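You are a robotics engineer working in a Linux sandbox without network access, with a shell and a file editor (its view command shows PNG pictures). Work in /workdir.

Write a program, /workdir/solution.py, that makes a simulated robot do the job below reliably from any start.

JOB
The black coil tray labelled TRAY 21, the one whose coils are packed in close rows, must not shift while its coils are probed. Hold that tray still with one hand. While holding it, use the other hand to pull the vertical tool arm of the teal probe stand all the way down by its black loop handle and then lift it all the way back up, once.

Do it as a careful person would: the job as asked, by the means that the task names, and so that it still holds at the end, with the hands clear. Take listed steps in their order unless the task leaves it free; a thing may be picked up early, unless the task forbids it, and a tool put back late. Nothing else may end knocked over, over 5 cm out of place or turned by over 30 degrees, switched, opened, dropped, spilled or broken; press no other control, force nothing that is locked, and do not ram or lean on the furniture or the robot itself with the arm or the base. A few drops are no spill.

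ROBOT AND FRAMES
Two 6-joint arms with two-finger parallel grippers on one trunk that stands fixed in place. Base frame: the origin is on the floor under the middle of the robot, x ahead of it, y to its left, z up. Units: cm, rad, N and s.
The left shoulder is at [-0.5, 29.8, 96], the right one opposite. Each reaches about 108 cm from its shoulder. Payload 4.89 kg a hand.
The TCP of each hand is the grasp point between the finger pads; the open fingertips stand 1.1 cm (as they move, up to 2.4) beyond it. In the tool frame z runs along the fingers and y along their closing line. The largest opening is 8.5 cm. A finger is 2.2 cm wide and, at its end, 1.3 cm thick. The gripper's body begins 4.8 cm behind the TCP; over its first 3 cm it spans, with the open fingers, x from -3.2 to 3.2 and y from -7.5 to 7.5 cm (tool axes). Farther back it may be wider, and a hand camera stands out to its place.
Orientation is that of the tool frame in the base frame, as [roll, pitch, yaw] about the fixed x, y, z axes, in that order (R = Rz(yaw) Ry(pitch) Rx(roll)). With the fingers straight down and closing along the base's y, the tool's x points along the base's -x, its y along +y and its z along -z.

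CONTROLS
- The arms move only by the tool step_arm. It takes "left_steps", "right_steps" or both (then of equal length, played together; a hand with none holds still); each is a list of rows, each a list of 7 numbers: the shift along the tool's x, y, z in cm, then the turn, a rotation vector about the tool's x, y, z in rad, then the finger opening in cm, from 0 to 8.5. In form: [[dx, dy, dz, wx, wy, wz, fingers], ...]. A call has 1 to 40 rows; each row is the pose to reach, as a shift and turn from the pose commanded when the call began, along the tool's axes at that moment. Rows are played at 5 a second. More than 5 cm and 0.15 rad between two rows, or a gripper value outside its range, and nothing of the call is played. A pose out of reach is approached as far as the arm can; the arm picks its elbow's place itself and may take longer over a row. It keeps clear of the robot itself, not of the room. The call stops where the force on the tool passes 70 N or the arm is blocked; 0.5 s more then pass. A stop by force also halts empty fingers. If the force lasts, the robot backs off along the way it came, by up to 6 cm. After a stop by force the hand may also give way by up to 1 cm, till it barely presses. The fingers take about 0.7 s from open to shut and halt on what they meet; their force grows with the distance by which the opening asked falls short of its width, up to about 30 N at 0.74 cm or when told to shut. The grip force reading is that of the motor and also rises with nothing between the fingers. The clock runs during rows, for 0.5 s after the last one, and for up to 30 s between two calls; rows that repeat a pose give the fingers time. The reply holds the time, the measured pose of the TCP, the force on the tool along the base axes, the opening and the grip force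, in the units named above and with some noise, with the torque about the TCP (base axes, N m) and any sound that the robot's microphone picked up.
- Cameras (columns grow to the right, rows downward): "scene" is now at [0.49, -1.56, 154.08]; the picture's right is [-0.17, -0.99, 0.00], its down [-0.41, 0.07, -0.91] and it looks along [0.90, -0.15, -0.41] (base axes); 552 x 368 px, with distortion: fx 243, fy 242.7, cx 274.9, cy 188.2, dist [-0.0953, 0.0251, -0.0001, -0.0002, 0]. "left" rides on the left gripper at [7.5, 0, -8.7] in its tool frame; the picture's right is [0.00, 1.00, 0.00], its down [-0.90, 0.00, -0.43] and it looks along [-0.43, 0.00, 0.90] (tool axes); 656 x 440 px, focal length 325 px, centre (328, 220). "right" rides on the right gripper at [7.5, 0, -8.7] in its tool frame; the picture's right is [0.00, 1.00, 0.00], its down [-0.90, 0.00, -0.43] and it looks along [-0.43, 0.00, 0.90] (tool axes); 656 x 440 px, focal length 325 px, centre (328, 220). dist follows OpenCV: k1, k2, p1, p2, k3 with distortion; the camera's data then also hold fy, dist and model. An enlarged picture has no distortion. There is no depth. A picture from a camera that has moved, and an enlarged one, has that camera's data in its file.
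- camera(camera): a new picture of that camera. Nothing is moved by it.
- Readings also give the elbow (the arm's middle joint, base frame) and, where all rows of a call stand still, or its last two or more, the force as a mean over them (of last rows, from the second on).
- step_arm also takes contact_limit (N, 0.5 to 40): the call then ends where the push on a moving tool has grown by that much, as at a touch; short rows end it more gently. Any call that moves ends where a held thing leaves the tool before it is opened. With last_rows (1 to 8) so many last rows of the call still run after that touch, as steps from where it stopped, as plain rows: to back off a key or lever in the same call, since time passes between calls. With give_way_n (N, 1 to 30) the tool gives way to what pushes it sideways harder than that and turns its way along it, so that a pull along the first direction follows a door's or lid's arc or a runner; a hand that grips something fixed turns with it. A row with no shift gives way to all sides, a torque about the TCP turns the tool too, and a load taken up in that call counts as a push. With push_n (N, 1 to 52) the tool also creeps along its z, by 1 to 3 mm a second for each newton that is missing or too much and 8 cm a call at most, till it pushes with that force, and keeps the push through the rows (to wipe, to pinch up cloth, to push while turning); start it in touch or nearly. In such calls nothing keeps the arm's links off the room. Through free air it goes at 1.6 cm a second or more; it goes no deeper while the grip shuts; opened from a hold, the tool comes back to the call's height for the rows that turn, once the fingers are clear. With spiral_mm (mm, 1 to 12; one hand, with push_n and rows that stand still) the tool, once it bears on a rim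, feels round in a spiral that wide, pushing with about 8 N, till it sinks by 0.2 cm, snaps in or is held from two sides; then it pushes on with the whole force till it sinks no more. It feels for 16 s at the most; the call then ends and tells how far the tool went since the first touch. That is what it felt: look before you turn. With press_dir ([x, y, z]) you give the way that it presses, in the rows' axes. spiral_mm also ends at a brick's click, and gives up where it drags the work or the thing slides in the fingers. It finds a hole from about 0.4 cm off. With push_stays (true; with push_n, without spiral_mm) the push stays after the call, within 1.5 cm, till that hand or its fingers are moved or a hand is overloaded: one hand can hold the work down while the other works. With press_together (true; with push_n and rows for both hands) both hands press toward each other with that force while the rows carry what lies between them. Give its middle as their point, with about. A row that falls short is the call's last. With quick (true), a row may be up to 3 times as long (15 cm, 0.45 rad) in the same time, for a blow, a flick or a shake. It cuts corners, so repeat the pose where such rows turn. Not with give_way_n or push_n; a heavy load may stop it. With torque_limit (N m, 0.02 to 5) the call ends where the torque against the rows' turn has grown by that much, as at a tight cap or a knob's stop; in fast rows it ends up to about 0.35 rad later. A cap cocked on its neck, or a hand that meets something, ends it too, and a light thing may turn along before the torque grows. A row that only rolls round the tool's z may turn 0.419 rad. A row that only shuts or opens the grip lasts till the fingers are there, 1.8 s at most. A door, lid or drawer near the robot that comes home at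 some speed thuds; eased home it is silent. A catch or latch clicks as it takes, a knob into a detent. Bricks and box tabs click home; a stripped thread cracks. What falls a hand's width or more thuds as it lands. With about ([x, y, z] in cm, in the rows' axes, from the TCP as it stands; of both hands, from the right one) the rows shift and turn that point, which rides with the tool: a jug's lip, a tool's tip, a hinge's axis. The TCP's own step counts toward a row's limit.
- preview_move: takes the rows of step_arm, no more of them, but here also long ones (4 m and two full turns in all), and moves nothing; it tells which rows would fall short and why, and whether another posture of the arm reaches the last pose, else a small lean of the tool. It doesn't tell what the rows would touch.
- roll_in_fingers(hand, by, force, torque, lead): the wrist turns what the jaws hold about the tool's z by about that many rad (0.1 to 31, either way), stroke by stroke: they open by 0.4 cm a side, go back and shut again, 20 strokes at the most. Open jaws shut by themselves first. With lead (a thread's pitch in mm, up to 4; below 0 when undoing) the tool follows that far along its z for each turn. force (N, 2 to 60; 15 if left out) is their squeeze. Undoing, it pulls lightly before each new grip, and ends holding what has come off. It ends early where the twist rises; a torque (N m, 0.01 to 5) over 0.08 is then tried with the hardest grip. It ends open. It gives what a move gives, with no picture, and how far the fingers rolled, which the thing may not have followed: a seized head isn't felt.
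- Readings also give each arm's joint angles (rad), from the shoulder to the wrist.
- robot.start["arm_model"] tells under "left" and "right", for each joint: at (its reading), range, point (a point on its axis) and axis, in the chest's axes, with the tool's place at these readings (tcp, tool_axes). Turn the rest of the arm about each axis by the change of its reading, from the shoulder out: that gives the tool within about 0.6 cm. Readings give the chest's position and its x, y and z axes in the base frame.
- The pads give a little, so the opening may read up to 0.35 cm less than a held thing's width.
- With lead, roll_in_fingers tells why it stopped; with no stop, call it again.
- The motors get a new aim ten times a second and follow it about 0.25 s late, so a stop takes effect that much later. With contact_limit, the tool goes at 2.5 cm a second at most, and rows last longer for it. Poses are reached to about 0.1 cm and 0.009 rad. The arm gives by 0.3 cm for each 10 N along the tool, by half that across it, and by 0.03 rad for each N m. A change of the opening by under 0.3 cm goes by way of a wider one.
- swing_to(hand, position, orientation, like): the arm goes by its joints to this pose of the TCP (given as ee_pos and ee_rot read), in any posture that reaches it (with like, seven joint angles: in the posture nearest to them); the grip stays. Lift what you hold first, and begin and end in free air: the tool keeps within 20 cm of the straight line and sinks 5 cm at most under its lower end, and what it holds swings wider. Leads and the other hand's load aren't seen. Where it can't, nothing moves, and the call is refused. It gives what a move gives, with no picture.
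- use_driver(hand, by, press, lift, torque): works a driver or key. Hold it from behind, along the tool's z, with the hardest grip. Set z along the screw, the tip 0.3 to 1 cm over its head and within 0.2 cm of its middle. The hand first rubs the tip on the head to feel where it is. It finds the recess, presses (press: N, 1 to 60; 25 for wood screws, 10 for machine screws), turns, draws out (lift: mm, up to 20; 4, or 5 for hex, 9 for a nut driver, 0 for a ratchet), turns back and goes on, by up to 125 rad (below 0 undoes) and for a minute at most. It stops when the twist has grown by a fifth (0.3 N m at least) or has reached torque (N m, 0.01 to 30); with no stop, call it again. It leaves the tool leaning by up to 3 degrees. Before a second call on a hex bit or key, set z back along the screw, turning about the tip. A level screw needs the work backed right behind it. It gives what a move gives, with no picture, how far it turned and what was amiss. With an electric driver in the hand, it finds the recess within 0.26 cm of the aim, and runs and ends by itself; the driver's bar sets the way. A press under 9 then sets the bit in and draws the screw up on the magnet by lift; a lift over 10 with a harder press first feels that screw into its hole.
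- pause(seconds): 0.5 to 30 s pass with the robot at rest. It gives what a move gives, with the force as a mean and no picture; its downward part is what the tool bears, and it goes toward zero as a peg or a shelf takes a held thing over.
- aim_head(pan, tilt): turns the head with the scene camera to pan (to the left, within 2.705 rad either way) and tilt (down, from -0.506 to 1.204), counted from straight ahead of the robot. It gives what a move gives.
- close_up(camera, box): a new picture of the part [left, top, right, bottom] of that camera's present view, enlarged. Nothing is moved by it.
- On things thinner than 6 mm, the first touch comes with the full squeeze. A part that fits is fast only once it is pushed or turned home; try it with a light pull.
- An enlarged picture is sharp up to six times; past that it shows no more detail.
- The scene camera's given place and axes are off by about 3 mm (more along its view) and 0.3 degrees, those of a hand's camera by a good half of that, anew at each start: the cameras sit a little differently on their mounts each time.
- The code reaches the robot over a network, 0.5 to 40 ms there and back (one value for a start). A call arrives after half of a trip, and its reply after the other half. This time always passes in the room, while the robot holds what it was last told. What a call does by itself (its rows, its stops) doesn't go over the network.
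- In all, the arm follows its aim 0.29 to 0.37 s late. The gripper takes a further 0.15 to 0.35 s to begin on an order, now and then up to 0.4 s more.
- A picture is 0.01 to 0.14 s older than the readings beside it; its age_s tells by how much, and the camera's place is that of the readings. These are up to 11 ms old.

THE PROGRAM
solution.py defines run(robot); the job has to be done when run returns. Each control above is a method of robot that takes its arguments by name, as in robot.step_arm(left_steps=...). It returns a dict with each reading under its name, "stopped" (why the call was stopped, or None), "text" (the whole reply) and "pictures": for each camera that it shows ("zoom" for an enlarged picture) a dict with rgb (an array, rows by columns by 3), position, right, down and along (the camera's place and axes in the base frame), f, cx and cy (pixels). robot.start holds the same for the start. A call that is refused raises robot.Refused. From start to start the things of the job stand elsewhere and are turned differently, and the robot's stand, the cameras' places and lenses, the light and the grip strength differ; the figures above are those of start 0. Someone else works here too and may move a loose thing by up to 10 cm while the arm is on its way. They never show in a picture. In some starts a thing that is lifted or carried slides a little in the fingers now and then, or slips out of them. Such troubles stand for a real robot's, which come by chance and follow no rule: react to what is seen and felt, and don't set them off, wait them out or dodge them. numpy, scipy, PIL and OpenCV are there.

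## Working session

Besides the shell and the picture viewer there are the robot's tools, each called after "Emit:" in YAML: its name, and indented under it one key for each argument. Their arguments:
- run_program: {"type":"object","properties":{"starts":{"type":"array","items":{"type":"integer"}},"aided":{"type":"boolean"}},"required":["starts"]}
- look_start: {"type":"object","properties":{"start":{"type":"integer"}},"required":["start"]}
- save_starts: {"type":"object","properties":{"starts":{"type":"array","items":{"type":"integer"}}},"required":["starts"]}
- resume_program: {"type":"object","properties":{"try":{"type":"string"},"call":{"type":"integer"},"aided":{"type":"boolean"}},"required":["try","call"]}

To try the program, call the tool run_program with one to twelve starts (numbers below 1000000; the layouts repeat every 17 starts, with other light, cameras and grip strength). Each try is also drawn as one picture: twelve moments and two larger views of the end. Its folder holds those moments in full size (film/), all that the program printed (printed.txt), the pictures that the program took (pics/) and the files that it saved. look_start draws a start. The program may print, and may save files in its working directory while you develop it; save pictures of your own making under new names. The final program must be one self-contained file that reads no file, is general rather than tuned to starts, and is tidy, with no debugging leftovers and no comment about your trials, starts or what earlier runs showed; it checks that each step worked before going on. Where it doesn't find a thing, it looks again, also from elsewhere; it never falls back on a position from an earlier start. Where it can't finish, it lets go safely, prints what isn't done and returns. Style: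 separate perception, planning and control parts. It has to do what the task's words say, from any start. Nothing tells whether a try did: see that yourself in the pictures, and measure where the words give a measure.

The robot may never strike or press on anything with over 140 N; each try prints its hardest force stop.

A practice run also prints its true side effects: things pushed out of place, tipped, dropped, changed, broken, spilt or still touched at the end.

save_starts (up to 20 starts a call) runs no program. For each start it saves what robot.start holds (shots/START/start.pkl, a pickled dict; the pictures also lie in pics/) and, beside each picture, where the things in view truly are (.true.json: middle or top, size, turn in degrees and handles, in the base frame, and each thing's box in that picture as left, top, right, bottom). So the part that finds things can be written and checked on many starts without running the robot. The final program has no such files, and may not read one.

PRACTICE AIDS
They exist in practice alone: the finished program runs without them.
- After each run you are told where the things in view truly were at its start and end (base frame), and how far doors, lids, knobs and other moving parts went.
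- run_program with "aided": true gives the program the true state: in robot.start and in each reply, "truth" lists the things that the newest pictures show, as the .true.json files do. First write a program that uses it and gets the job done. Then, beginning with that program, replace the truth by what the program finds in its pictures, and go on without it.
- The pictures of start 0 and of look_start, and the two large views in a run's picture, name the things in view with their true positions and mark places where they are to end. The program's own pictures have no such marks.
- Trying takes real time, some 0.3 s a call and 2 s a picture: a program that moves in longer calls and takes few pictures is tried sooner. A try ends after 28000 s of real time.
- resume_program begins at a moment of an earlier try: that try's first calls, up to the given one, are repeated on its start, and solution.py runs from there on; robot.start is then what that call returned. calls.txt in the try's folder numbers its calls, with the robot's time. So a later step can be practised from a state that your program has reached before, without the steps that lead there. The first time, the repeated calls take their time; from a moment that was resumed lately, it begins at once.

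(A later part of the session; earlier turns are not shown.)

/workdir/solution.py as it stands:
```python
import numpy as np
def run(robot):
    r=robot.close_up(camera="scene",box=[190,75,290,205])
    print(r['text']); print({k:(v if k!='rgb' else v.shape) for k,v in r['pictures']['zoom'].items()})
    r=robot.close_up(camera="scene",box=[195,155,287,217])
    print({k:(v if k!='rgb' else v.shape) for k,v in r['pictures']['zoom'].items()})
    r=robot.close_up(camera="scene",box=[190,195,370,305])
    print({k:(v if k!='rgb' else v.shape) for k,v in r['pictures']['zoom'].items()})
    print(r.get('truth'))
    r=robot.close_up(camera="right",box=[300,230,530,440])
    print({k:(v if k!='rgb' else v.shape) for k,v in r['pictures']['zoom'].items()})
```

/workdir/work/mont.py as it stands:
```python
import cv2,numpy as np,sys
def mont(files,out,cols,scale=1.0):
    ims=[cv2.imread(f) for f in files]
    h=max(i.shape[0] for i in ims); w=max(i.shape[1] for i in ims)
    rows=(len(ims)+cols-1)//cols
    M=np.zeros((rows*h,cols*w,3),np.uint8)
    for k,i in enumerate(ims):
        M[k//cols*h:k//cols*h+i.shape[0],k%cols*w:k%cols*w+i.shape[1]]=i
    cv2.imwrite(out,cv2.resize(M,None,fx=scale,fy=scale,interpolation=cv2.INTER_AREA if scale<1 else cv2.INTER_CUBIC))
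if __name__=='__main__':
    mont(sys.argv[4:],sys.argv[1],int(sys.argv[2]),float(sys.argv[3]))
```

View /workdir/work/a.png

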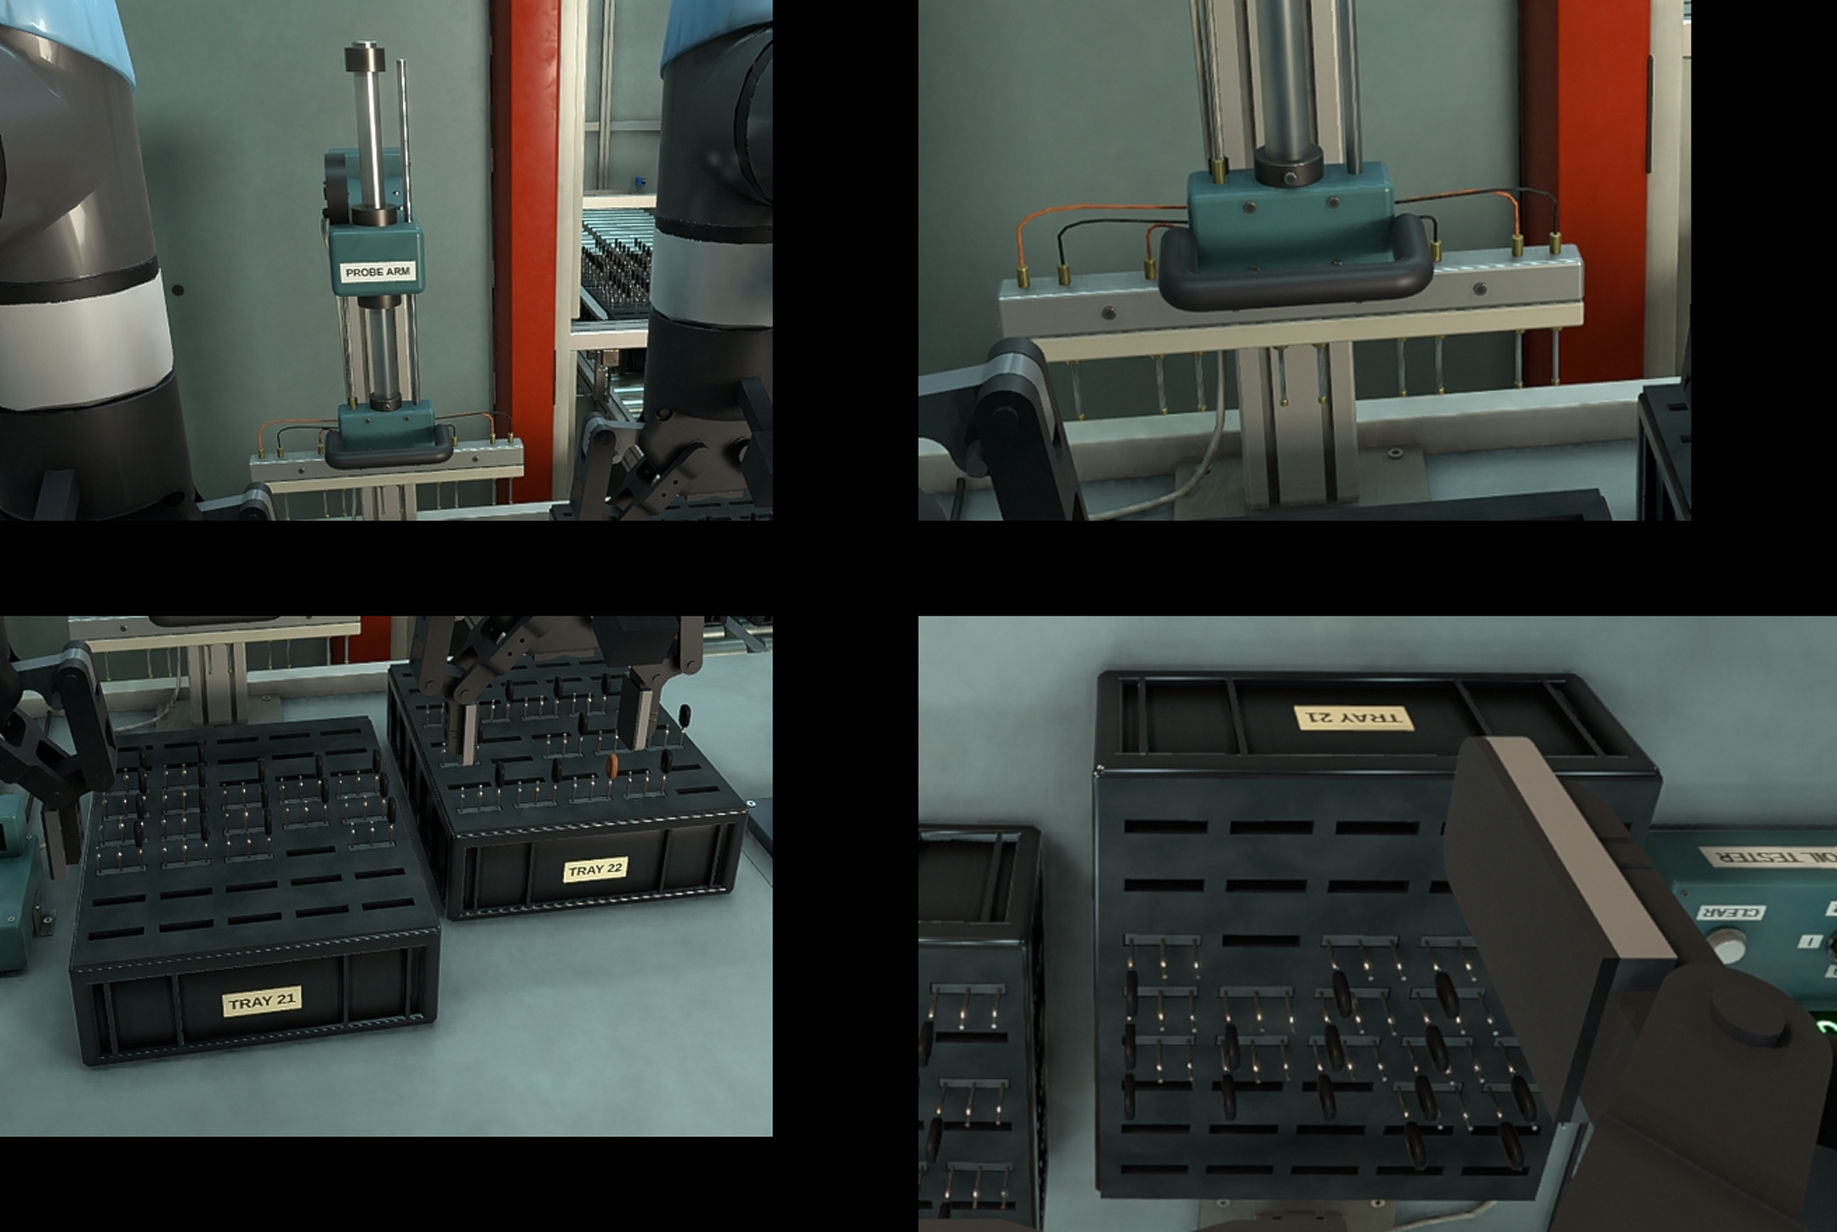

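View /workdir/runs/003_start0/film.png

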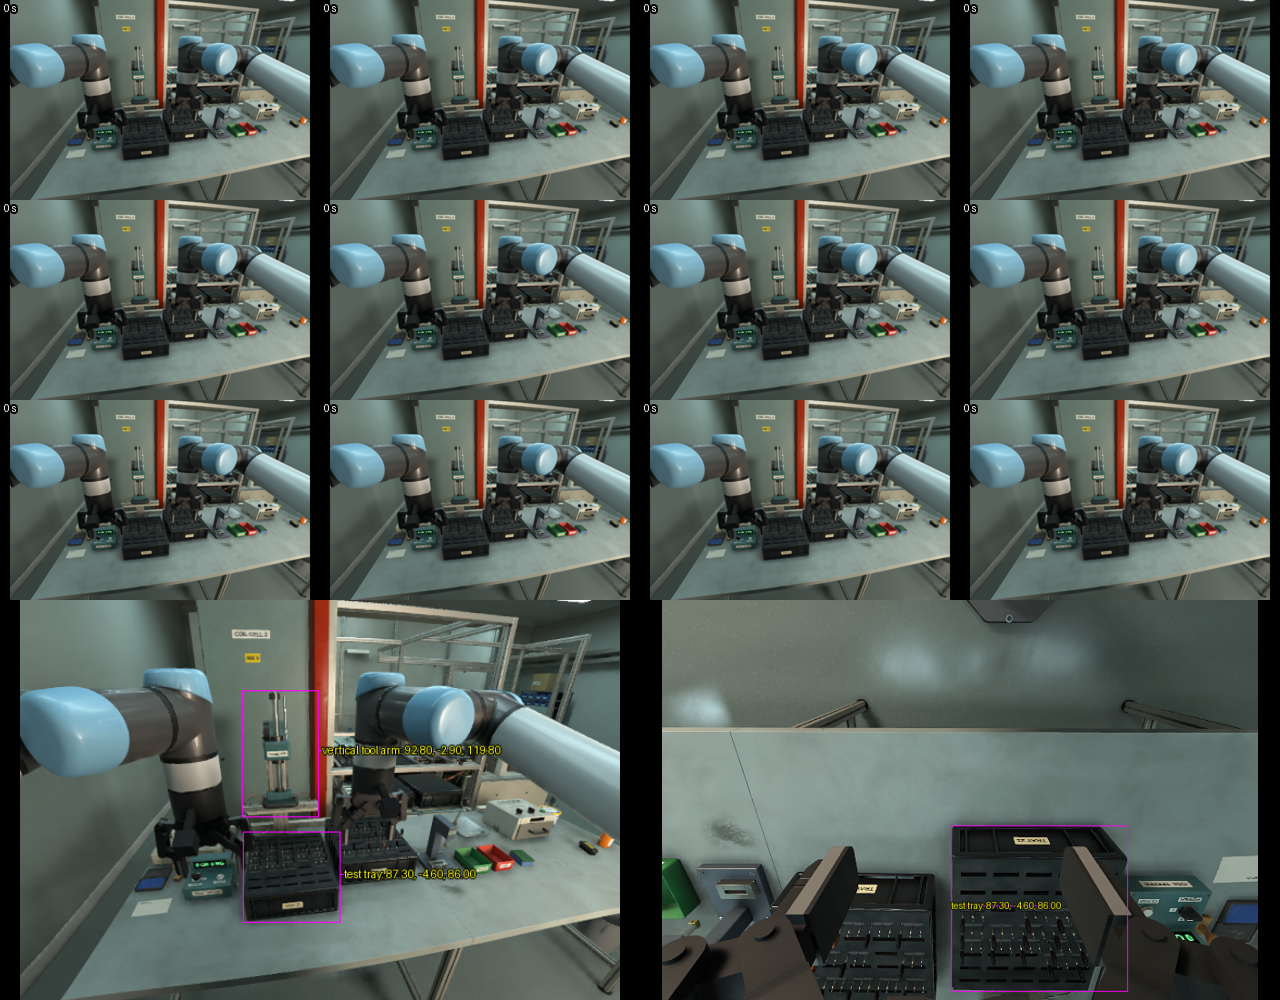

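```bash
cd /workdir; cat > work/kin.py <<'E'
import numpy as np,pickle
from scipy.spatial.transform import Rotation as Rot
from scipy.optimize import least_squares
def load(s): return pickle.load(open(f'/workdir/shots/{s}/start.pkl','rb'))
def fk(m,q):
    R=np.eye(3);t=np.zeros(3);pts=[]
    for a,p,ax,qq in zip(m['at'],m['point'],m['axis'],q):
        p=np.array(p);ax=np.array(ax)
        pts.append(R@p+t)
        if np.linalg.norm(ax)>0:
            Rj=Rot.from_rotvec(ax/np.linalg.norm(ax)*(qq-a)).as_matrix()
            t=R@(p-Rj@p)+t;R=R@Rj
    off=np.array([0,0,96.])
    return R@np.array(m['tcp'])+t+off,R@np.array(m['tool_axes']).T,np.array(pts)+off
def ik(m,p,R,q0):
    def f(q):
        a,B,_=fk(m,q);return np.r_[(a-p),30*Rot.from_matrix(B@R.T).as_rotvec(),0.01*(q-q0)]
    s=least_squares(f,q0);return s.x,np.abs(s.fun[:6]).max()
def frame(yaw,pitch,roll):
    z=np.array([np.cos(yaw)*np.cos(pitch),np.sin(yaw)*np.cos(pitch),-np.sin(pitch)])
    y=np.array([-np.sin(yaw),np.cos(yaw),0]);x=np.cross(y,z)
    return np.c_[x,y,z]@Rot.from_rotvec([0,0,roll]).as_matrix()
if __name__=='__main__':
    np.set_printoptions(precision=2,suppress=True,linewidth=150)
    d=load(0);L=d['arm_model']['left'];Rr=d['arm_model']['right']
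    r=np.radians
    for p in [(85,3,94),(85,8,94),(53,3,94),(80,-3,94)]:
      for yaw,pitch in[(-30,60),(-45,60),(-60,55)]:
        q,e=ik(L,np.array(p),frame(r(yaw),r(pitch),0),np.array(L['at']));print('L',p,yaw,pitch,q,round(e,2),fk(L,q)[2][3:].ravel())
    for p in [(85.6,-2.8,116),(85.6,-2.8,104.6),(75.6,-12.8,116),(75.6,-12.8,104.6),(60,-12.8,124)]:
      for roll in (90,-90):
        q,e=ik(Rr,np.array(p),frame(0,r(30),r(roll)),np.array(Rr['at']));print('R',p,roll,q,round(e,2),fk(Rr,q)[2][3:].ravel(),frame(0,r(30),r(roll))[:,0])
E
python3 work/kin.py; python3 - <<'E'
import pickle
for s in range(17):
    d=pickle.load(open(f'/workdir/shots/{s}/start.pkl','rb'))
    c=d['pictures']['scene']
    print(s,d['left_ee_pos'],d['right_ee_pos'],d['head pan, tilt'],c['position'],c['f'],c['rgb'].shape,d['pictures']['left']['f'],d['pictures']['left']['rgb'].shape, d['pictures']['left'].get('dist'))
E
python3 work/mont.py work/a.png 3 1 $(for i in 2 3 4 6 7 9; do echo shots/$i/pics/000_left.png; done)
```

```text
L (85, 3, 94) -30 60 [ 0.27  0.79  0.    1.19  2.5   1.45 -0.22] 0.0 [ 34.95  33.23 125.87  69.51  23.62 110.08  66.11  11.38 110.08  78.85   6.55 106.3 ]
L (85, 3, 94) -45 60 [ 0.23  0.8   0.    1.17  2.42  1.31 -0.49] 0.0 [ 35.45  34.31 125.67  70.63  25.98 110.55  67.7   13.62 110.55  79.98   8.02 106.3 ]
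L (85, 3, 94) -60 55 [ 0.18  0.81  0.    1.17  2.41  1.12 -0.76] 0.0 [ 36.1   35.71 125.35  71.42  29.17 109.69  69.1   16.67 109.69  80.93  10.05 105.63]
L (85, 8, 94) -30 60 [ 0.21  0.74 -0.    1.28  2.52  1.41 -0.28] 0.0 [ 34.02  35.45 127.29  68.52  28.27 110.15  65.93  15.83 110.15  78.85  11.55 106.3 ]
L (85, 8, 94) -45 60 [ 0.17  0.75 -0.    1.25  2.44  1.28 -0.55] 0.0 [ 34.5   36.49 127.05  69.62  30.58 110.7   67.51  18.05 110.7   79.98  13.02 106.3 ]
L (85, 8, 94) -60 55 [ 0.12  0.77  0.    1.25  2.41  1.09 -0.83] 0.0 [ 35.16  37.86 126.65  70.38  33.71 109.96  68.89  21.09 109.96  80.93  15.05 105.63]
L (53, 3, 94) -30 60 [ 0.46  0.25  0.    2.09  2.86  1.54 -0.06] 0.0 [ 15.08  36.74 137.19  40.36  24.27 109.96  34.74  12.88 109.96  46.85   6.55 106.3 ]
L (53, 3, 94) -45 60 [ 0.39  0.24  0.    2.1   2.82  1.38 -0.34] 0.0 [ 14.97  37.52 137.31  41.15  26.67 110.25  36.29  14.93 110.25  47.98   8.02 106.3 ]
L (53, 3, 94) -60 55 [ 0.31  0.24 -0.    2.13  2.85  1.18 -0.64] 0.0 [ 15.45  38.22 137.27  41.5   29.83 109.22  37.6   17.74 109.22  48.93  10.05 105.63]
L (80, -3, 94) -30 60 [ 0.37  0.76 -0.    1.26  2.53  1.49 -0.13] 0.0 [ 33.    30.8  126.86  66.    18.03 110.    61.41   6.18 110.    73.85   0.55 106.3 ]
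L (80, -3, 94) -45 60 [ 0.33  0.76 -0.    1.25  2.48  1.35 -0.4 ] 0.0 [ 33.47  31.9  126.83  67.13  20.44 110.36  63.03   8.41 110.36  74.98   2.02 106.3 ]
L (80, -3, 94) -60 55 [ 0.28  0.76  0.    1.26  2.49  1.16 -0.67] 0.0 [ 34.12  33.28 126.67  67.93  23.68 109.33  64.46  11.46 109.34  75.93   4.05 105.63]
R (85.6, -2.8, 116) 90 [0.4  0.66 0.   1.17 2.84 1.91 1.78] 0.0 [ 29.72 -31.27 129.6   64.66 -16.57 119.63  59.74  -4.87 119.64  73.29  -2.8  123.11] [-0.  1. -0.]
R (85.6, -2.8, 116) -90 [ 0.4   0.66 -0.    1.17  2.84  1.91 -1.36] 0.0 [ 29.72 -31.27 129.6   64.66 -16.57 119.63  59.74  -4.87 119.64  73.29  -2.8  123.11] [-0. -1. -0.]
R (85.6, -2.8, 104.6) 90 [ 0.4   0.76 -0.    1.3   3.07  1.91  1.78] 0.0 [ 32.8  -29.97 126.72  64.66 -16.57 108.23  59.74  -4.87 108.24  73.29  -2.8  111.71] [-0.  1. -0.]
R (85.6, -2.8, 104.6) -90 [ 0.4   0.76  0.    1.3   3.07  1.91 -1.36] 0.0 [ 32.8  -29.97 126.72  64.66 -16.57 108.23  59.74  -4.87 108.24  73.29  -2.8  111.71] [-0. -1. -0.]
R (75.6, -12.8, 116) 90 [0.3  0.34 0.   1.66 3.03 1.83 1.73] 0.0 [ 19.51 -37.06 136.    53.47 -26.47 119.55  49.7  -14.35 119.55  63.29 -12.8  123.11] [-0.  1. -0.]
R (75.6, -12.8, 116) -90 [ 0.3   0.34  0.    1.66  3.03  1.83 -1.42] 0.0 [ 19.51 -37.06 136.    53.47 -26.47 119.55  49.7  -14.35 119.55  63.29 -12.8  123.11] [-0. -1. -0.]
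R (75.6, -12.8, 104.6) 90 [ 0.3   0.49 -0.    1.78  3.3   1.83  1.73] 0.0 [ 24.92 -35.37 133.49  53.47 -26.47 108.15  49.7  -14.35 108.15  63.29 -12.8  111.71] [-0.  1. -0.]
R (75.6, -12.8, 104.6) -90 [ 0.3   0.49  0.    1.78  3.3   1.83 -1.42] 0.0 [ 24.92 -35.37 133.49  53.47 -26.47 108.15  49.7  -14.35 108.15  63.29 -12.8  111.71] [-0. -1. -0.]
R (60, -12.8, 124) 90 [ 0.42 -0.02  0.    1.87  2.86  1.93  1.79] 0.0 [  4.8  -41.77 138.49  39.27 -26.58 127.65  34.15 -14.96 127.65  47.69 -12.8  131.11] [-0.  1. -0.]
R (60, -12.8, 124) -90 [ 0.42 -0.02  0.    1.87  2.86  1.93 -1.35] 0.0 [  4.8  -41.77 138.49  39.27 -26.58 127.65  34.15 -14.96 127.65  47.69 -12.8  131.11] [-0. -1. -0.]
0 [37.53, 9.9, 127.01] [43.39, -19.11, 126.97] [-0.171, 0.424] [  0.49  -1.56 154.08] 243.0 (368, 552, 3) 325.1 (440, 656, 3) None
1 [35.96, 14.59, 134.17] [43.03, -19.93, 126.99] [-0.166, 0.386] [  0.55  -1.53 154.44] 260.5 (368, 552, 3) 325.1 (440, 656, 3) None
2 [37.02, 11.66, 132.91] [38.83, -27.22, 129.08] [0.026, 0.503] [  0.49   0.24 153.36] 281.2 (368, 552, 3) 325.1 (440, 656, 3) None
3 [38.45, 5.3, 126.99] [40.57, -24.6, 129.9] [-0.349, 0.431] [ 7.0000e-02 -3.1600e+00  1.5401e+02] 306.9 (368, 552, 3) 325.1 (440, 656, 3) None
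4 [37.77, 8.98, 130.35] [40.56, -24.59, 126.99] [0.01, 0.478] [5.4000e-01 9.0000e-02 1.5358e+02] 258.8 (368, 552, 3) 325.1 (440, 656, 3) None
5 [37.99, 7.87, 126.99] [42.31, -21.31, 126.97] [-0.04, 0.316] [  0.72  -0.38 155.08] 244.6 (368, 552, 3) 325.1 (440, 656, 3) None
6 [36.91, 12.0, 126.99] [34.29, -18.14, 130.93] [0.01, 0.351] [7.1000e-01 9.0000e-02 1.5476e+02] 247.2 (368, 552, 3) 325.1 (440, 656, 3) None
7 [36.97, 11.81, 127.0] [32.68, -20.89, 131.11] [-0.363, 0.38] [ 8.0000e-02 -3.2900e+00  1.5448e+02] 288.1 (368, 552, 3) 325.1 (440, 656, 3) None
8 [34.84, 17.08, 130.18] [34.47, -17.82, 131.49] [0.168, 0.415] [  0.52   1.54 154.15] 254.1 (368, 552, 3) 325.1 (440, 656, 3) None
9 [36.74, 12.52, 127.01] [41.85, -22.3, 127.0] [0.112, 0.326] [  0.67   1.04 154.99] 298.3 (368, 552, 3) 325.1 (440, 656, 3) None
10 [35.93, 14.65, 131.74] [41.29, -23.31, 126.99] [-0.267, 0.377] [  0.36  -2.46 154.51] 298.0 (368, 552, 3) 325.1 (440, 656, 3) None
11 [37.18, 11.01, 126.98] [35.46, -15.72, 134.6] [0.133, 0.363] [  0.62   1.23 154.64] 247.7 (368, 552, 3) 325.1 (440, 656, 3) None
12 [37.51, 9.87, 130.72] [39.25, -26.61, 129.14] [-0.059, 0.419] [  0.63  -0.55 154.12] 314.3 (368, 552, 3) 325.1 (440, 656, 3) None
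13 [37.37, 10.38, 130.61] [35.44, -15.81, 131.6] [-0.063, 0.421] [  0.62  -0.58 154.12] 251.7 (368, 552, 3) 325.1 (440, 656, 3) None
14 [37.3, 10.62, 133.7] [35.81, -14.91, 127.02] [0.129, 0.347] [  0.63   1.2  154.78] 256.5 (368, 552, 3) 325.1 (440, 656, 3) None
15 [37.68, 9.24, 127.0] [32.47, -21.19, 131.43] [-0.105, 0.346] [  0.67  -0.97 154.81] 269.7 (368, 552, 3) 325.1 (440, 656, 3) None
16 [37.06, 11.47, 127.02] [36.32, -13.66, 131.43] [0.155, 0.332] [  0.61   1.45 154.93] 290.0 (368, 552, 3) 325.1 (440, 656, 3) None
```

View /workdir/work/a.png

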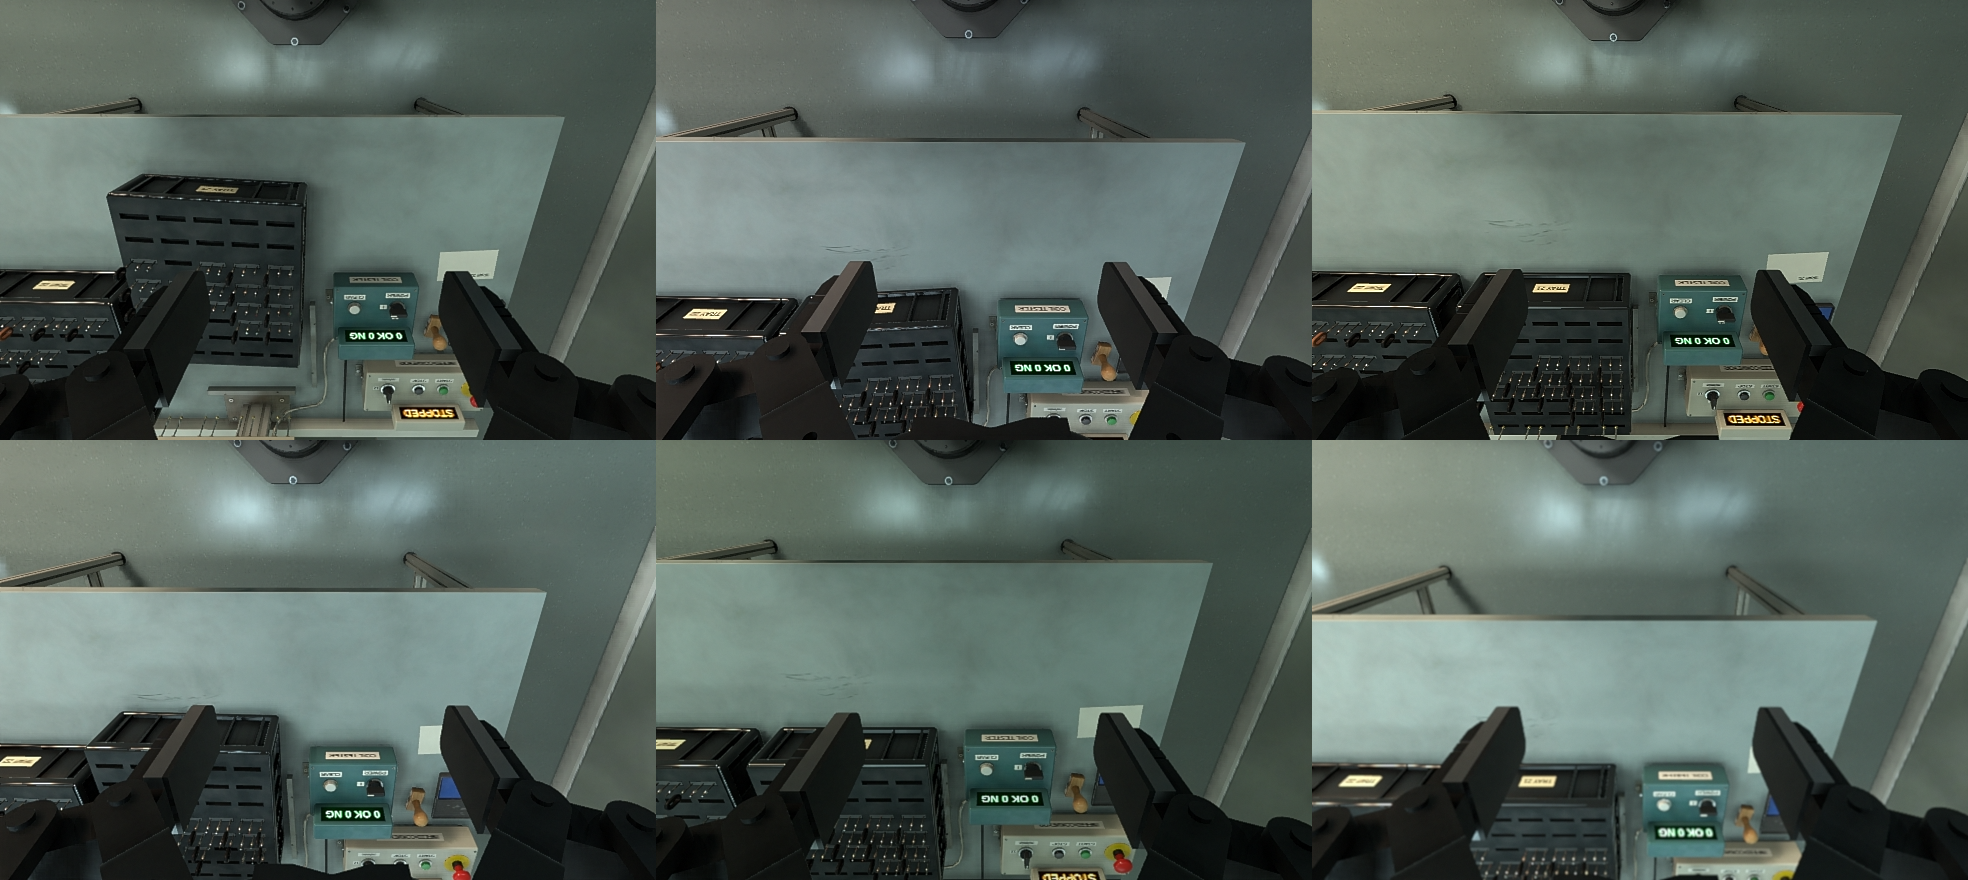

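```bash
cd /workdir; cat > work/lib0.py <<'E'
import numpy as np
from scipy.spatial.transform import Rotation as Rot
np.set_printoptions(precision=2,suppress=True,linewidth=150)
rad=np.radians
def frame(yaw,pitch,roll):
    z=np.array([np.cos(yaw)*np.cos(pitch),np.sin(yaw)*np.cos(pitch),-np.sin(pitch)])
    y=np.array([-np.sin(yaw),np.cos(yaw),0]);x=np.cross(y,z)
    return np.c_[x,y,z]@Rot.from_rotvec([0,0,roll]).as_matrix()
class B:
    def __init__(s,robot):
        s.r=robot;s.last=dict(robot.start);s.w={'left':8.5,'right':8.5}
    def pose(s,h): return np.array(s.last[h+'_ee_pos']),Rot.from_euler('xyz',s.last[h+'_ee_rot']).as_matrix()
    def move(s,goals,step=3.0,hold=0,tag='',**kw):
        n=1;D={}
        for h,(p,R,w) in goals.items():
            p0,R0=s.pose(h);d=R0.T@(np.array(p)-p0);rv=Rot.from_matrix(R0.T@R).as_rotvec();D[h]=(d,rv,w)
            n=max(n,int(np.ceil(np.linalg.norm(d)/step)),int(np.ceil(np.linalg.norm(rv)/0.12)))
        a={h+'_steps':[[*(d*min(k/n,1)),*(rv*min(k/n,1)),w] for k in range(1,n+1+hold)] for h,(d,rv,w) in D.items()}
        a={k:[[float(x) for x in r] for r in v] for k,v in a.items()}
        r=s.r.step_arm(**a,**kw);s.last.update(r);s.show(tag,r);return r
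    def show(s,tag,r):
        print(tag,'t',r.get('time_s'),'stopped',r.get('stopped'),list(r.get('pictures',{})))
        for h in('left','right'):
            if h+'_ee_pos' in r: print('   ',h,r[h+'_ee_pos'],r[h+'_ee_rot'],'F',r[h+'_wrist_force'],'T',r[h+'_ft_torque'],'w',r[h+'_width'],r[h+'_grasp_force'])
        for t in r.get('truth',[]) or []:
            if 'now' in t: print('    now',t['now'])
E
cat work/lib0.py > solution.py; cat >> solution.py <<'E'
def run(robot):
    b=B(robot)
    T={t['name']:t for t in robot.start['truth']}
    H=np.array(T['vertical tool arm']['handles'][0]);C=np.array(T['test tray']['centre']);yaw=(rad(T['test tray']['yaw'])+np.pi)%np.pi-np.pi/2
    u=np.array([np.cos(yaw),np.sin(yaw),0]);v=np.array([-np.sin(yaw),np.cos(yaw),0]);Z=np.array([0,0,1.])
    P=C-13.7*u+10*v+6*Z
    RL=frame(rad(-45),rad(60),0);RR=frame(0,rad(30),rad(-90))@Rot.from_rotvec([0,rad(-12),0]).as_matrix()
    print('RR',RR)
    r=b.move({'left':([50,22,125],frame(rad(-30),rad(60),0),8.5),'right':([50,-28,126],frame(0,rad(30),rad(-90)),8.5)},tag='ready')
    print(r['text'])
    robot.camera(camera='scene');robot.camera(camera='left');robot.camera(camera='right')
    b.move({'right':(H-22*RR[:,2],RR,5.5)},tag='r22');robot.camera(camera='right')
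    b.move({'left':(P+12*Z,RL,0)},tag='l above');robot.camera(camera='left')
    b.move({'left':(P+3.5*Z,RL,0)},tag='l near')
    r=b.move({'left':(P+0*Z,RL,0)},step=0.3,contact_limit=4,tag='l touch');print(r['text'])
    p,R=b.pose('left')
    r=b.move({'left':(p,R,0)},hold=8,push_n=18,push_stays=True,press_dir=[float(x) for x in R.T@-Z],tag='l press');print(r['text'])
    robot.camera(camera='left');robot.camera(camera='scene')
    b.move({'right':(H-10*RR[:,2],RR,5.5)},tag='r10');robot.camera(camera='right')
    b.move({'right':(H-5*RR[:,2],RR,5.5)},tag='r5');robot.camera(camera='right')
    b.move({'right':(H,RR,5.5)},step=0.5,contact_limit=6,tag='r0');robot.camera(camera='right');robot.camera(camera='scene')
    p,R=b.pose('right')
    r=b.move({'right':(p,R,0)},hold=4,tag='grip');print(r['text']);robot.camera(camera='right')
    for k in range(14):
        p,R=b.pose('right')
        r=b.move({'right':(p-1.0*Z,R,0)},step=0.4,hold=2,contact_limit=25,tag='down')
        if r['stopped']: print(r['text']);break
    robot.camera(camera='scene');robot.camera(camera='left');robot.camera(camera='right')
E
```

```text
(no output)
```

Emit:
run_program:
  starts: [9]
  aided: true

```text
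start 9: the program ran to its end; ended at 48 s after 39 calls; force stops 0; side effects: tray21 is still touched; tool arm is still touched; picture: runs/004_start9/film.png
truly, at the start (base frame, cm): test tray middle [100.0, -9.0, 86.0], turned -90.0 degrees; vertical tool arm middle [92.8, -7.9, 119.8], slid to 0.0 (shut 0.0, open 11.4)
truly, at the end (base frame, cm): test tray middle [100.0, -9.0, 86.0], turned -90.0 degrees; vertical tool arm middle [92.8, -7.9, 108.4], slid to 11.4 (shut 0.0, open 11.4); coil part middle [93.4, 3.4, 94.1], turned -90.0 degrees; third test probe middle [93.4, -0.8, 96.9], slid to 0.38 (shut 0.0, open 0.6); second test probe middle [93.4, 3.4, 96.9], slid to 0.3 (shut 0.0, open 0.6); fourth test probe middle [93.4, -2.7, 97.0], slid to 0.39 (shut 0.0, open 0.6); coil part middle [93.4, -2.7, 94.1], turned -90.0 degrees; first test probe middle [93.4, 5.3, 96.9], slid to 0.36 (shut 0.0, open 0.6); fifth test probe middle [93.4, -6.9, 96.9], slid to 0.38 (shut 0.0, open 0.6); sixth test probe middle [93.4, -8.8, 96.9], slid to 0.38 (shut 0.0, open 0.6); coil part middle [97.8, 3.4, 94.1], turned -90.0 degrees; seventh test probe middle [93.4, -13.0, 96.6], slid to -0.0 (shut 0.0, open 0.6); coil part middle [97.8, -2.7, 94.1], turned -90.0 degrees; coil part middle [93.4, -8.8, 94.1], turned -90.0 degrees; eighth test probe middle [93.4, -14.9, 96.6], slid to -0.0 (shut 0.0, open 0.6); ninth test probe middle [93.4, -19.1, 96.9], slid to 0.38 (shut 0.0, open 0.6)
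truly, parts that move: vertical tool arm slides from 0 (shut) to 114 (open) mm: 0 at the start, 0 to 114 on the way, 114 at the end; fourth test probe slides from 0 (shut) to 6 (open) mm: -0 at the start, -0 to 3.9 on the way, 3.9 at the end; third test probe slides from 0 (shut) to 6 (open) mm: -0 at the start, -0 to 3.8 on the way, 3.8 at the end; seventh test probe slides from 0 (shut) to 6 (open) mm: -0 at the start, -0 to -0 on the way, -0 at the end; eighth test probe slides from 0 (shut) to 6 (open) mm: -0 at the start, -0 to -0 on the way, -0 at the end; sixth test probe slides from 0 (shut) to 6 (open) mm: -0 at the start, -0 to 3.8 on the way, 3.8 at the end; fifth test probe slides from 0 (shut) to 6 (open) mm: -0 at the start, -0 to 3.9 on the way, 3.8 at the end; ninth test probe slides from 0 (shut) to 6 (open) mm: -0 at the start, -0 to 3.8 on the way, 3.8 at the end
w -0.0
    now -0.0
    now -0.0
    now -0.0
    now -0.0
down t 43.0 stopped None []
    left [86.37, 1.08, 94.61] [3.137, 0.539, 2.36] F [-0.6, -0.6, 18.1] T [-0.05, 0.03, -0.02] w 0.02 12.4
    right [85.68, -7.84, 105.35] [-2.079, 0.098, -1.387] F [6.9, 1.1, 6.9] T [-0.11, -0.13, 0.11] w 1.76 21.7
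    now 10.67
    now -0.0
    now -0.0
    now -0.0
    now -0.0
    now -0.0
    now -0.0
down t 44.6 stopped None []
    left [86.37, 1.08, 94.61] [3.136, 0.541, 2.36] F [-0.7, -0.1, 19.2] T [-0.08, 0.0, 0.01] w 0.02 12.8
    right [85.68, -7.85, 104.62] [-2.077, 0.098, -1.387] F [6.6, 1.2, 11.0] T [-0.13, 0.1, -0.02] w 1.76 21.5
    now 11.4
    now 0.38
    now 0.39
    now 0.39
    now 0.38
    now -0.0
    now -0.0
down t 46.3 stopped None []
    left [86.37, 1.08, 94.61] [3.136, 0.541, 2.36] F [0.0, 0.4, 18.3] T [-0.08, -0.03, -0.02] w 0.02 11.9
    right [85.68, -7.85, 104.6] [-2.063, 0.098, -1.388] F [13.9, 2.5, 30.7] T [-0.14, 0.0, 0.05] w 1.76 21.9
    now 11.4
    now 0.38
    now 0.39
    now 0.39
    now 0.38
    now -0.0
    now -0.0
down t 47.7 stopped stopped in row 5 (right hand): the held thing left the tool; the commanded pose is now the measured one []
    left [86.37, 1.08, 94.61] [3.136, 0.539, 2.36] F [-0.7, 0.6, 17.6] T [-0.07, 0.02, 0.02] w 0.02 11.7
    right [85.7, -7.84, 104.61] [-2.049, 0.094, -1.386] F [1.0, -0.5, 2.7] T [-0.1, 0.02, -0.05] w 1.76 21.7
    now 11.4
    now 0.38
    now 0.39
    now 0.38
    now 0.38
    now -0.0
    now -0.0
time_s: 47.7
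left_ee_pos: [86.37, 1.08, 94.61]
left_ee_rot: [3.136, 0.539, 2.36]
left_wrist_force: [-0.7, 0.6, 17.6]
left_mean force: [0.76, -0.69, 17.39]
left_still pressing with: 18
left_ft_torque: [-0.07, 0.02, 0.02]
left_width: 0.02
left_grasp_force: 11.7
left_joint angles: [0.251, 0.841, 0.0, 1.084, 2.405, 1.312, -0.466]
left_elbow: [36.33, 33.53, 124.29]
right_ee_pos: [85.7, -7.84, 104.61]
right_ee_rot: [-2.049, 0.094, -1.386]
right_wrist_force: [1.0, -0.5, 2.7]
right_mean force: [13.87, 2.93, 43.09]
right_ft_torque: [-0.1, 0.02, -0.05]
right_width: 1.76
right_grasp_force: 21.7
right_joint angles: [0.255, 0.695, 0.0, 1.47, 3.259, 1.588, -1.454]
right_elbow: [32.18, -34.71, 128.61]
right joints allow a turn about the tool's z of: [4.363, -1.571]
chest position: [-0.04, 0.02, 96.01]
chest axes: [[1.0, 0.0, 0.0006], [0.0, 1.0, 0.0], [-0.0006, 0.0, 1.0]]
head pan, tilt: [0.112, 0.326]
stopped in row 5 (right hand): the held thing left the tool; the commanded pose is now the measured one
```

```bash
cd /workdir; grep -v "now -0.0" runs/004_start9/printed.txt | head -170; ls runs/004_start9/pics/*.png
```

```text
RR [[ 0.18 -0.5   0.85]
 [-0.98  0.    0.21]
 [-0.1  -0.87 -0.49]]
ready t 3.9 stopped None []
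    left [50.01, 21.95, 125.02] [3.141, 0.524, 2.616] F [0.5, -0.1, -0.2] T [-0.01, 0.01, -0.02] w 8.5 0.0
    right [49.93, -27.99, 125.99] [-2.089, -0.005, -1.573] F [-0.2, 0.2, 0.0] T [0.02, 0.01, 0.04] w 8.51 0.0
    now 0.0
time_s: 3.9
left_ee_pos: [50.01, 21.95, 125.02]
left_ee_rot: [3.141, 0.524, 2.616]
left_wrist_force: [0.5, -0.1, -0.2]
left_ft_torque: [-0.01, 0.01, -0.02]
left_width: 8.5
left_grasp_force: 0.0
left_joint angles: [0.017, -0.335, 0.0, 1.768, 1.901, 1.326, -0.449]
left_elbow: [-8.03, 41.64, 135.87]
right_ee_pos: [49.93, -27.99, 125.99]
right_ee_rot: [-2.089, -0.005, -1.573]
right_wrist_force: [-0.2, 0.2, 0.0]
right_ft_torque: [0.02, 0.01, 0.04]
right_width: 8.51
right_grasp_force: 0.0
right_joint angles: [0.031, -0.506, 0.0, 2.176, 2.721, 1.602, -1.559]
right_elbow: [-14.6, -41.9, 133.22]
left joints allow a turn about the tool's z of: [2.618, -3.491]
right joints allow a turn about the tool's z of: [4.538, -1.396]
chest position: [-0.02, -0.01, 96.01]
chest axes: [[1.0, 0.0, 0.0001], [0.0, 1.0, 0.0], [-0.0001, 0.0, 1.0]]
head pan, tilt: [0.112, 0.326]
r22 t 7.1 stopped None []
    left [50.0, 21.96, 124.99] [3.14, 0.522, 2.618] F [-0.5, 0.3, -0.9] T [-0.02, -0.03, 0.0] w 8.5 0.1
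    right [66.92, -12.47, 126.77] [-2.093, 0.112, -1.389] F [0.1, 0.4, 0.4] T [-0.01, 0.0, 0.0] w 5.49 0.1
    now 0.0
l above t 10.9 stopped None []
    left [86.24, 0.81, 104.08] [-3.14, 0.52, 2.353] F [-0.7, 0.7, 0.1] T [0.04, -0.03, 0.01] w 0.02 18.6
    right [66.91, -12.49, 126.78] [-2.091, 0.112, -1.39] F [-0.5, -0.5, 0.6] T [-0.05, 0.01, 0.04] w 5.49 0.2
    now 0.0
l near t 12.2 stopped None []
    left [86.37, 0.92, 95.43] [-3.14, 0.525, 2.354] F [0.4, 0.2, 0.3] T [-0.01, 0.0, -0.02] w 0.02 17.2
    right [66.93, -12.47, 126.76] [-2.092, 0.112, -1.389] F [-0.5, 0.1, -0.1] T [-0.01, 0.0, 0.01] w 5.49 0.0
    now 0.0
l touch t 13.9 stopped stopped in row 6 (left hand): the force on the tool changed by as much as was asked; the commanded pose now lies on the row's line, as far along as the tool got []
    left [86.4, 1.06, 94.63] [-3.14, 0.525, 2.363] F [0.0, 0.4, -0.2] T [-0.01, -0.02, 0.04] w 0.02 12.2
    right [66.94, -12.47, 126.75] [-2.092, 0.112, -1.389] F [0.8, -0.3, 0.7] T [0.02, -0.01, -0.04] w 5.49 0.0
    now 0.0
time_s: 13.9
left_ee_pos: [86.4, 1.06, 94.63]
left_ee_rot: [-3.14, 0.525, 2.363]
left_wrist_force: [0.0, 0.4, -0.2]
left_ft_torque: [-0.01, -0.02, 0.04]
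left_width: 0.02
left_grasp_force: 12.2
left_joint angles: [0.253, 0.843, 0.0, 1.07, 2.377, 1.316, -0.464]
left_elbow: [36.7, 33.25, 124.02]
right_ee_pos: [66.94, -12.47, 126.75]
right_ee_rot: [-2.092, 0.112, -1.389]
right_wrist_force: [0.8, -0.3, 0.7]
right_ft_torque: [0.02, -0.01, -0.04]
right_width: 5.49
right_grasp_force: 0.0
right_joint angles: [0.255, 0.051, 0.0, 1.737, 2.84, 1.58, -1.436]
right_elbow: [7.91, -40.75, 138.71]
left joints allow a turn about the tool's z of: [2.443, -3.491]
chest position: [-0.01, -0.01, 96.01]
chest axes: [[1.0, 0.0, 0.0], [0.0, 1.0, 0.0], [0.0, 0.0, 1.0]]
head pan, tilt: [0.112, 0.326]
stopped in row 6 (left hand): the force on the tool changed by as much as was asked; the commanded pose now lies on the row's line, as far along as the tool got
l press t 16.3 stopped None []
    left [86.36, 1.08, 94.61] [3.137, 0.539, 2.36] F [-1.3, 0.4, 19.2] T [-0.05, -0.01, -0.04] w 0.02 12.4
    right [66.87, -12.47, 126.79] [-2.091, 0.112, -1.389] F [0.4, 0.1, -0.4] T [0.03, 0.01, 0.0] w 5.49 0.0
    now 0.0
time_s: 16.3
left_ee_pos: [86.36, 1.08, 94.61]
left_ee_rot: [3.137, 0.539, 2.36]
left_wrist_force: [-1.3, 0.4, 19.2]
left_mean force: [-1.18, 0.31, 15.62]
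left_still pressing with: 18
left_ft_torque: [-0.05, -0.01, -0.04]
left_width: 0.02
left_grasp_force: 12.4
left_joint angles: [0.251, 0.841, 0.0, 1.086, 2.405, 1.312, -0.466]
left_elbow: [36.33, 33.53, 124.29]
right_ee_pos: [66.87, -12.47, 126.79]
right_ee_rot: [-2.091, 0.112, -1.389]
right_wrist_force: [0.4, 0.1, -0.4]
right_mean force: [0.05, 0.04, 0.14]
right_ft_torque: [0.03, 0.01, 0.0]
right_width: 5.49
right_grasp_force: 0.0
right_joint angles: [0.255, 0.051, 0.0, 1.737, 2.84, 1.58, -1.436]
right_elbow: [7.91, -40.75, 138.71]
left joints allow a turn about the tool's z of: [2.443, -3.491]
chest position: [-0.06, -0.01, 96.01]
chest axes: [[1.0, 0.0, 0.0006], [0.0, 1.0, 0.0], [-0.0006, 0.0, 1.0]]
head pan, tilt: [0.112, 0.326]
r10 t 18.8 stopped None []
    left [86.36, 1.08, 94.61] [3.137, 0.539, 2.36] F [-1.8, 0.1, 19.0] T [-0.08, 0.02, 0.0] w 0.02 12.5
    right [77.33, -9.87, 120.88] [-2.084, 0.101, -1.389] F [0.0, 0.1, -0.1] T [0.02, 0.01, -0.02] w 5.49 0.0
    now 0.0
r5 t 19.9 stopped None []
    left [86.36, 1.08, 94.61] [3.137, 0.539, 2.36] F [-1.5, -0.1, 19.9] T [-0.05, 0.03, 0.03] w 0.02 12.0
    right [81.25, -8.77, 118.43] [-2.084, 0.11, -1.389] F [0.7, 0.2, -0.7] T [0.04, 0.01, -0.02] w 5.49 0.0
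    now 0.0
r0 t 22.8 stopped None []
    left [86.37, 1.08, 94.61] [3.137, 0.539, 2.36] F [-0.9, 0.1, 19.0] T [-0.04, 0.01, 0.01] w 0.02 12.2
    right [85.59, -7.83, 115.92] [-2.085, 0.099, -1.389] F [0.2, 0.0, -1.2] T [-0.02, 0.01, 0.01] w 5.49 0.0
    now 0.0
grip t 25.1 stopped None []
    left [86.37, 1.08, 94.61] [3.137, 0.539, 2.36] F [-2.6, 0.3, 18.6] T [-0.01, 0.0, -0.04] w 0.02 12.3
    right [85.67, -7.83, 116.01] [-2.084, 0.099, -1.389] F [3.0, 1.0, 2.9] T [-0.1, 0.17, 0.03] w 1.76 22.0
    now 0.0
time_s: 25.1
left_ee_pos: [86.37, 1.08, 94.61]
left_ee_rot: [3.137, 0.539, 2.36]
left_wrist_force: [-2.6, 0.3, 18.6]
left_mean force: [-1.16, -0.16, 18.75]
left_still pressing with: 18
left_ft_torque: [-0.01, 0.0, -0.04]
left_width: 0.02
left_grasp_force: 12.3
left_joint angles: [0.251, 0.841, 0.0, 1.084, 2.403, 1.312, -0.466]
left_elbow: [36.33, 33.53, 124.29]
right_ee_pos: [85.67, -7.83, 116.01]
right_ee_rot: [-2.084, 0.099, -1.389]
right_wrist_force: [3.0, 1.0, 2.9]
right_mean force: [2.24, 0.21, 1.32]
right_ft_torque: [-0.1, 0.17, 0.03]
right_width: 1.76
right_grasp_force: 22.0
right_joint angles: [0.253, 0.564, 0.0, 1.34, 2.965, 1.585, -1.449]
right_elbow: [28.06, -35.47, 131.99]
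right joints allow a turn about the tool's z of: [4.363, -1.571]
chest position: [-0.04, 0.02, 96.01]
chest axes: [[1.0, 0.0, 0.0005], [0.0, 1.0, 0.0], [-0.0005, 0.0, 1.0]]
head pan, tilt: [0.112, 0.326]
down t 26.8 stopped None []
    left [86.37, 1.08, 94.61] [3.137, 0.539, 2.36] F [-1.5, 0.0, 19.0] T [-0.07, 0.0, 0.0] w 0.02 12.0
    right [85.68, -7.84, 115.31] [-2.081, 0.098, -1.389] F [5.2, 0.9, 6.7] T [-0.04, 0.11, 0.04] w 1.76 21.9
    now 0.71
down t 28.4 stopped None []
    left [86.37, 1.08, 94.61] [3.137, 0.539, 2.36] F [-1.1, -0.2, 18.4] T [-0.06, 0.04, 0.0] w 0.02 12.6
    right [85.68, -7.84, 114.3] [-2.081, 0.098, -1.388] F [5.4, 1.0, 6.8] T [-0.03, 0.15, 0.08] w 1.76 21.7
    now 1.7
down t 30.0 stopped None []
    left [86.37, 1.08, 94.61] [3.137, 0.539, 2.36] F [-0.4, 0.1, 18.9] T [-0.01, 0.02, 0.03] w 0.02 12.1
    right [85.67, -7.86, 113.37] [-2.079, 0.098, -1.387] F [4.3, 0.4, 6.9] T [-0.06, 0.1, 0.06] w 1.76 21.7
    now 2.64
down t 31.7 stopped None []
    left [86.37, 1.08, 94.61] [3.137, 0.539, 2.36] F [-0.9, -0.2, 18.8] T [-0.09, 0.01, 0.01] w 0.02 12.1
    right [85.66, -7.82, 112.26] [-2.079, 0.098, -1.387] F [2.7, 0.2, 6.3] T [-0.04, -0.14, -0.01] w 1.76 21.5
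    now 3.74
down t 33.3 stopped None []
    left [86.37, 1.08, 94.61] [3.137, 0.539, 2.36] F [0.0, 0.3, 17.6] T [-0.04, -0.01, 0.0] w 0.02 12.3
    right [85.66, -7.85, 111.31] [-2.079, 0.098, -1.387] F [4.7, 0.7, 6.9] T [-0.06, -0.09, 0.06] w 1.76 21.7
    now 4.72
down t 34.9 stopped None []
    left [86.37, 1.08, 94.61] [3.137, 0.539, 2.36] F [-1.6, 0.6, 18.7] T [-0.08, -0.01, 0.03] w 0.02 11.3
    right [85.66, -7.84, 110.33] [-2.079, 0.098, -1.387] F [4.1, 1.1, 7.1] T [-0.04, -0.17, 0.03] w 1.76 21.4
    now 5.68
down t 36.5 stopped None []
    left [86.37, 1.08, 94.61] [3.137, 0.539, 2.36] F [-2.0, 0.3, 19.0] T [-0.09, 0.07, 0.01] w 0.02 11.9
    right [85.67, -7.86, 109.26] [-2.079, 0.098, -1.387] F [6.4, 0.9, 7.0] T [-0.11, 0.15, 0.05] w 1.76 22.4
    now 6.75
down t 38.1 stopped None []
    left [86.37, 1.08, 94.61] [3.137, 0.539, 2.36] F [-1.3, 0.3, 18.0] T [-0.03, 0.04, 0.0] w 0.02 12.2
    right [85.68, -7.84, 108.31] [-2.08, 0.097, -1.388] F [6.1, 1.0, 6.8] T [-0.06, 0.12, 0.01] w 1.76 21.4
    now 7.69
down t 39.8 stopped None []
    left [86.37, 1.08, 94.61] [3.137, 0.539, 2.36] F [-1.1, 0.1, 18.2] T [-0.08, 0.02, 0.05] w 0.02 12.1
    right [85.65, -7.84, 107.33] [-2.079, 0.098, -1.387] F [6.0, 0.4, 6.3] T [-0.07, -0.06, 0.13] w 1.76 21.4
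runs/004_start9/pics/000_left.png
runs/004_start9/pics/000_right.png
runs/004_start9/pics/000_scene.png
runs/004_start9/pics/002_scene.png
runs/004_start9/pics/003_left.png
runs/004_start9/pics/004_right.png
runs/004_start9/pics/006_right.png
runs/004_start9/pics/009_left.png
runs/004_start9/pics/014_left.png
runs/004_start9/pics/015_scene.png
runs/004_start9/pics/017_right.png
runs/004_start9/pics/019_right.png
runs/004_start9/pics/022_right.png
runs/004_start9/pics/023_scene.png
runs/004_start9/pics/025_right.png
runs/004_start9/pics/044_scene.png
runs/004_start9/pics/045_left.png
runs/004_start9/pics/046_right.png
```

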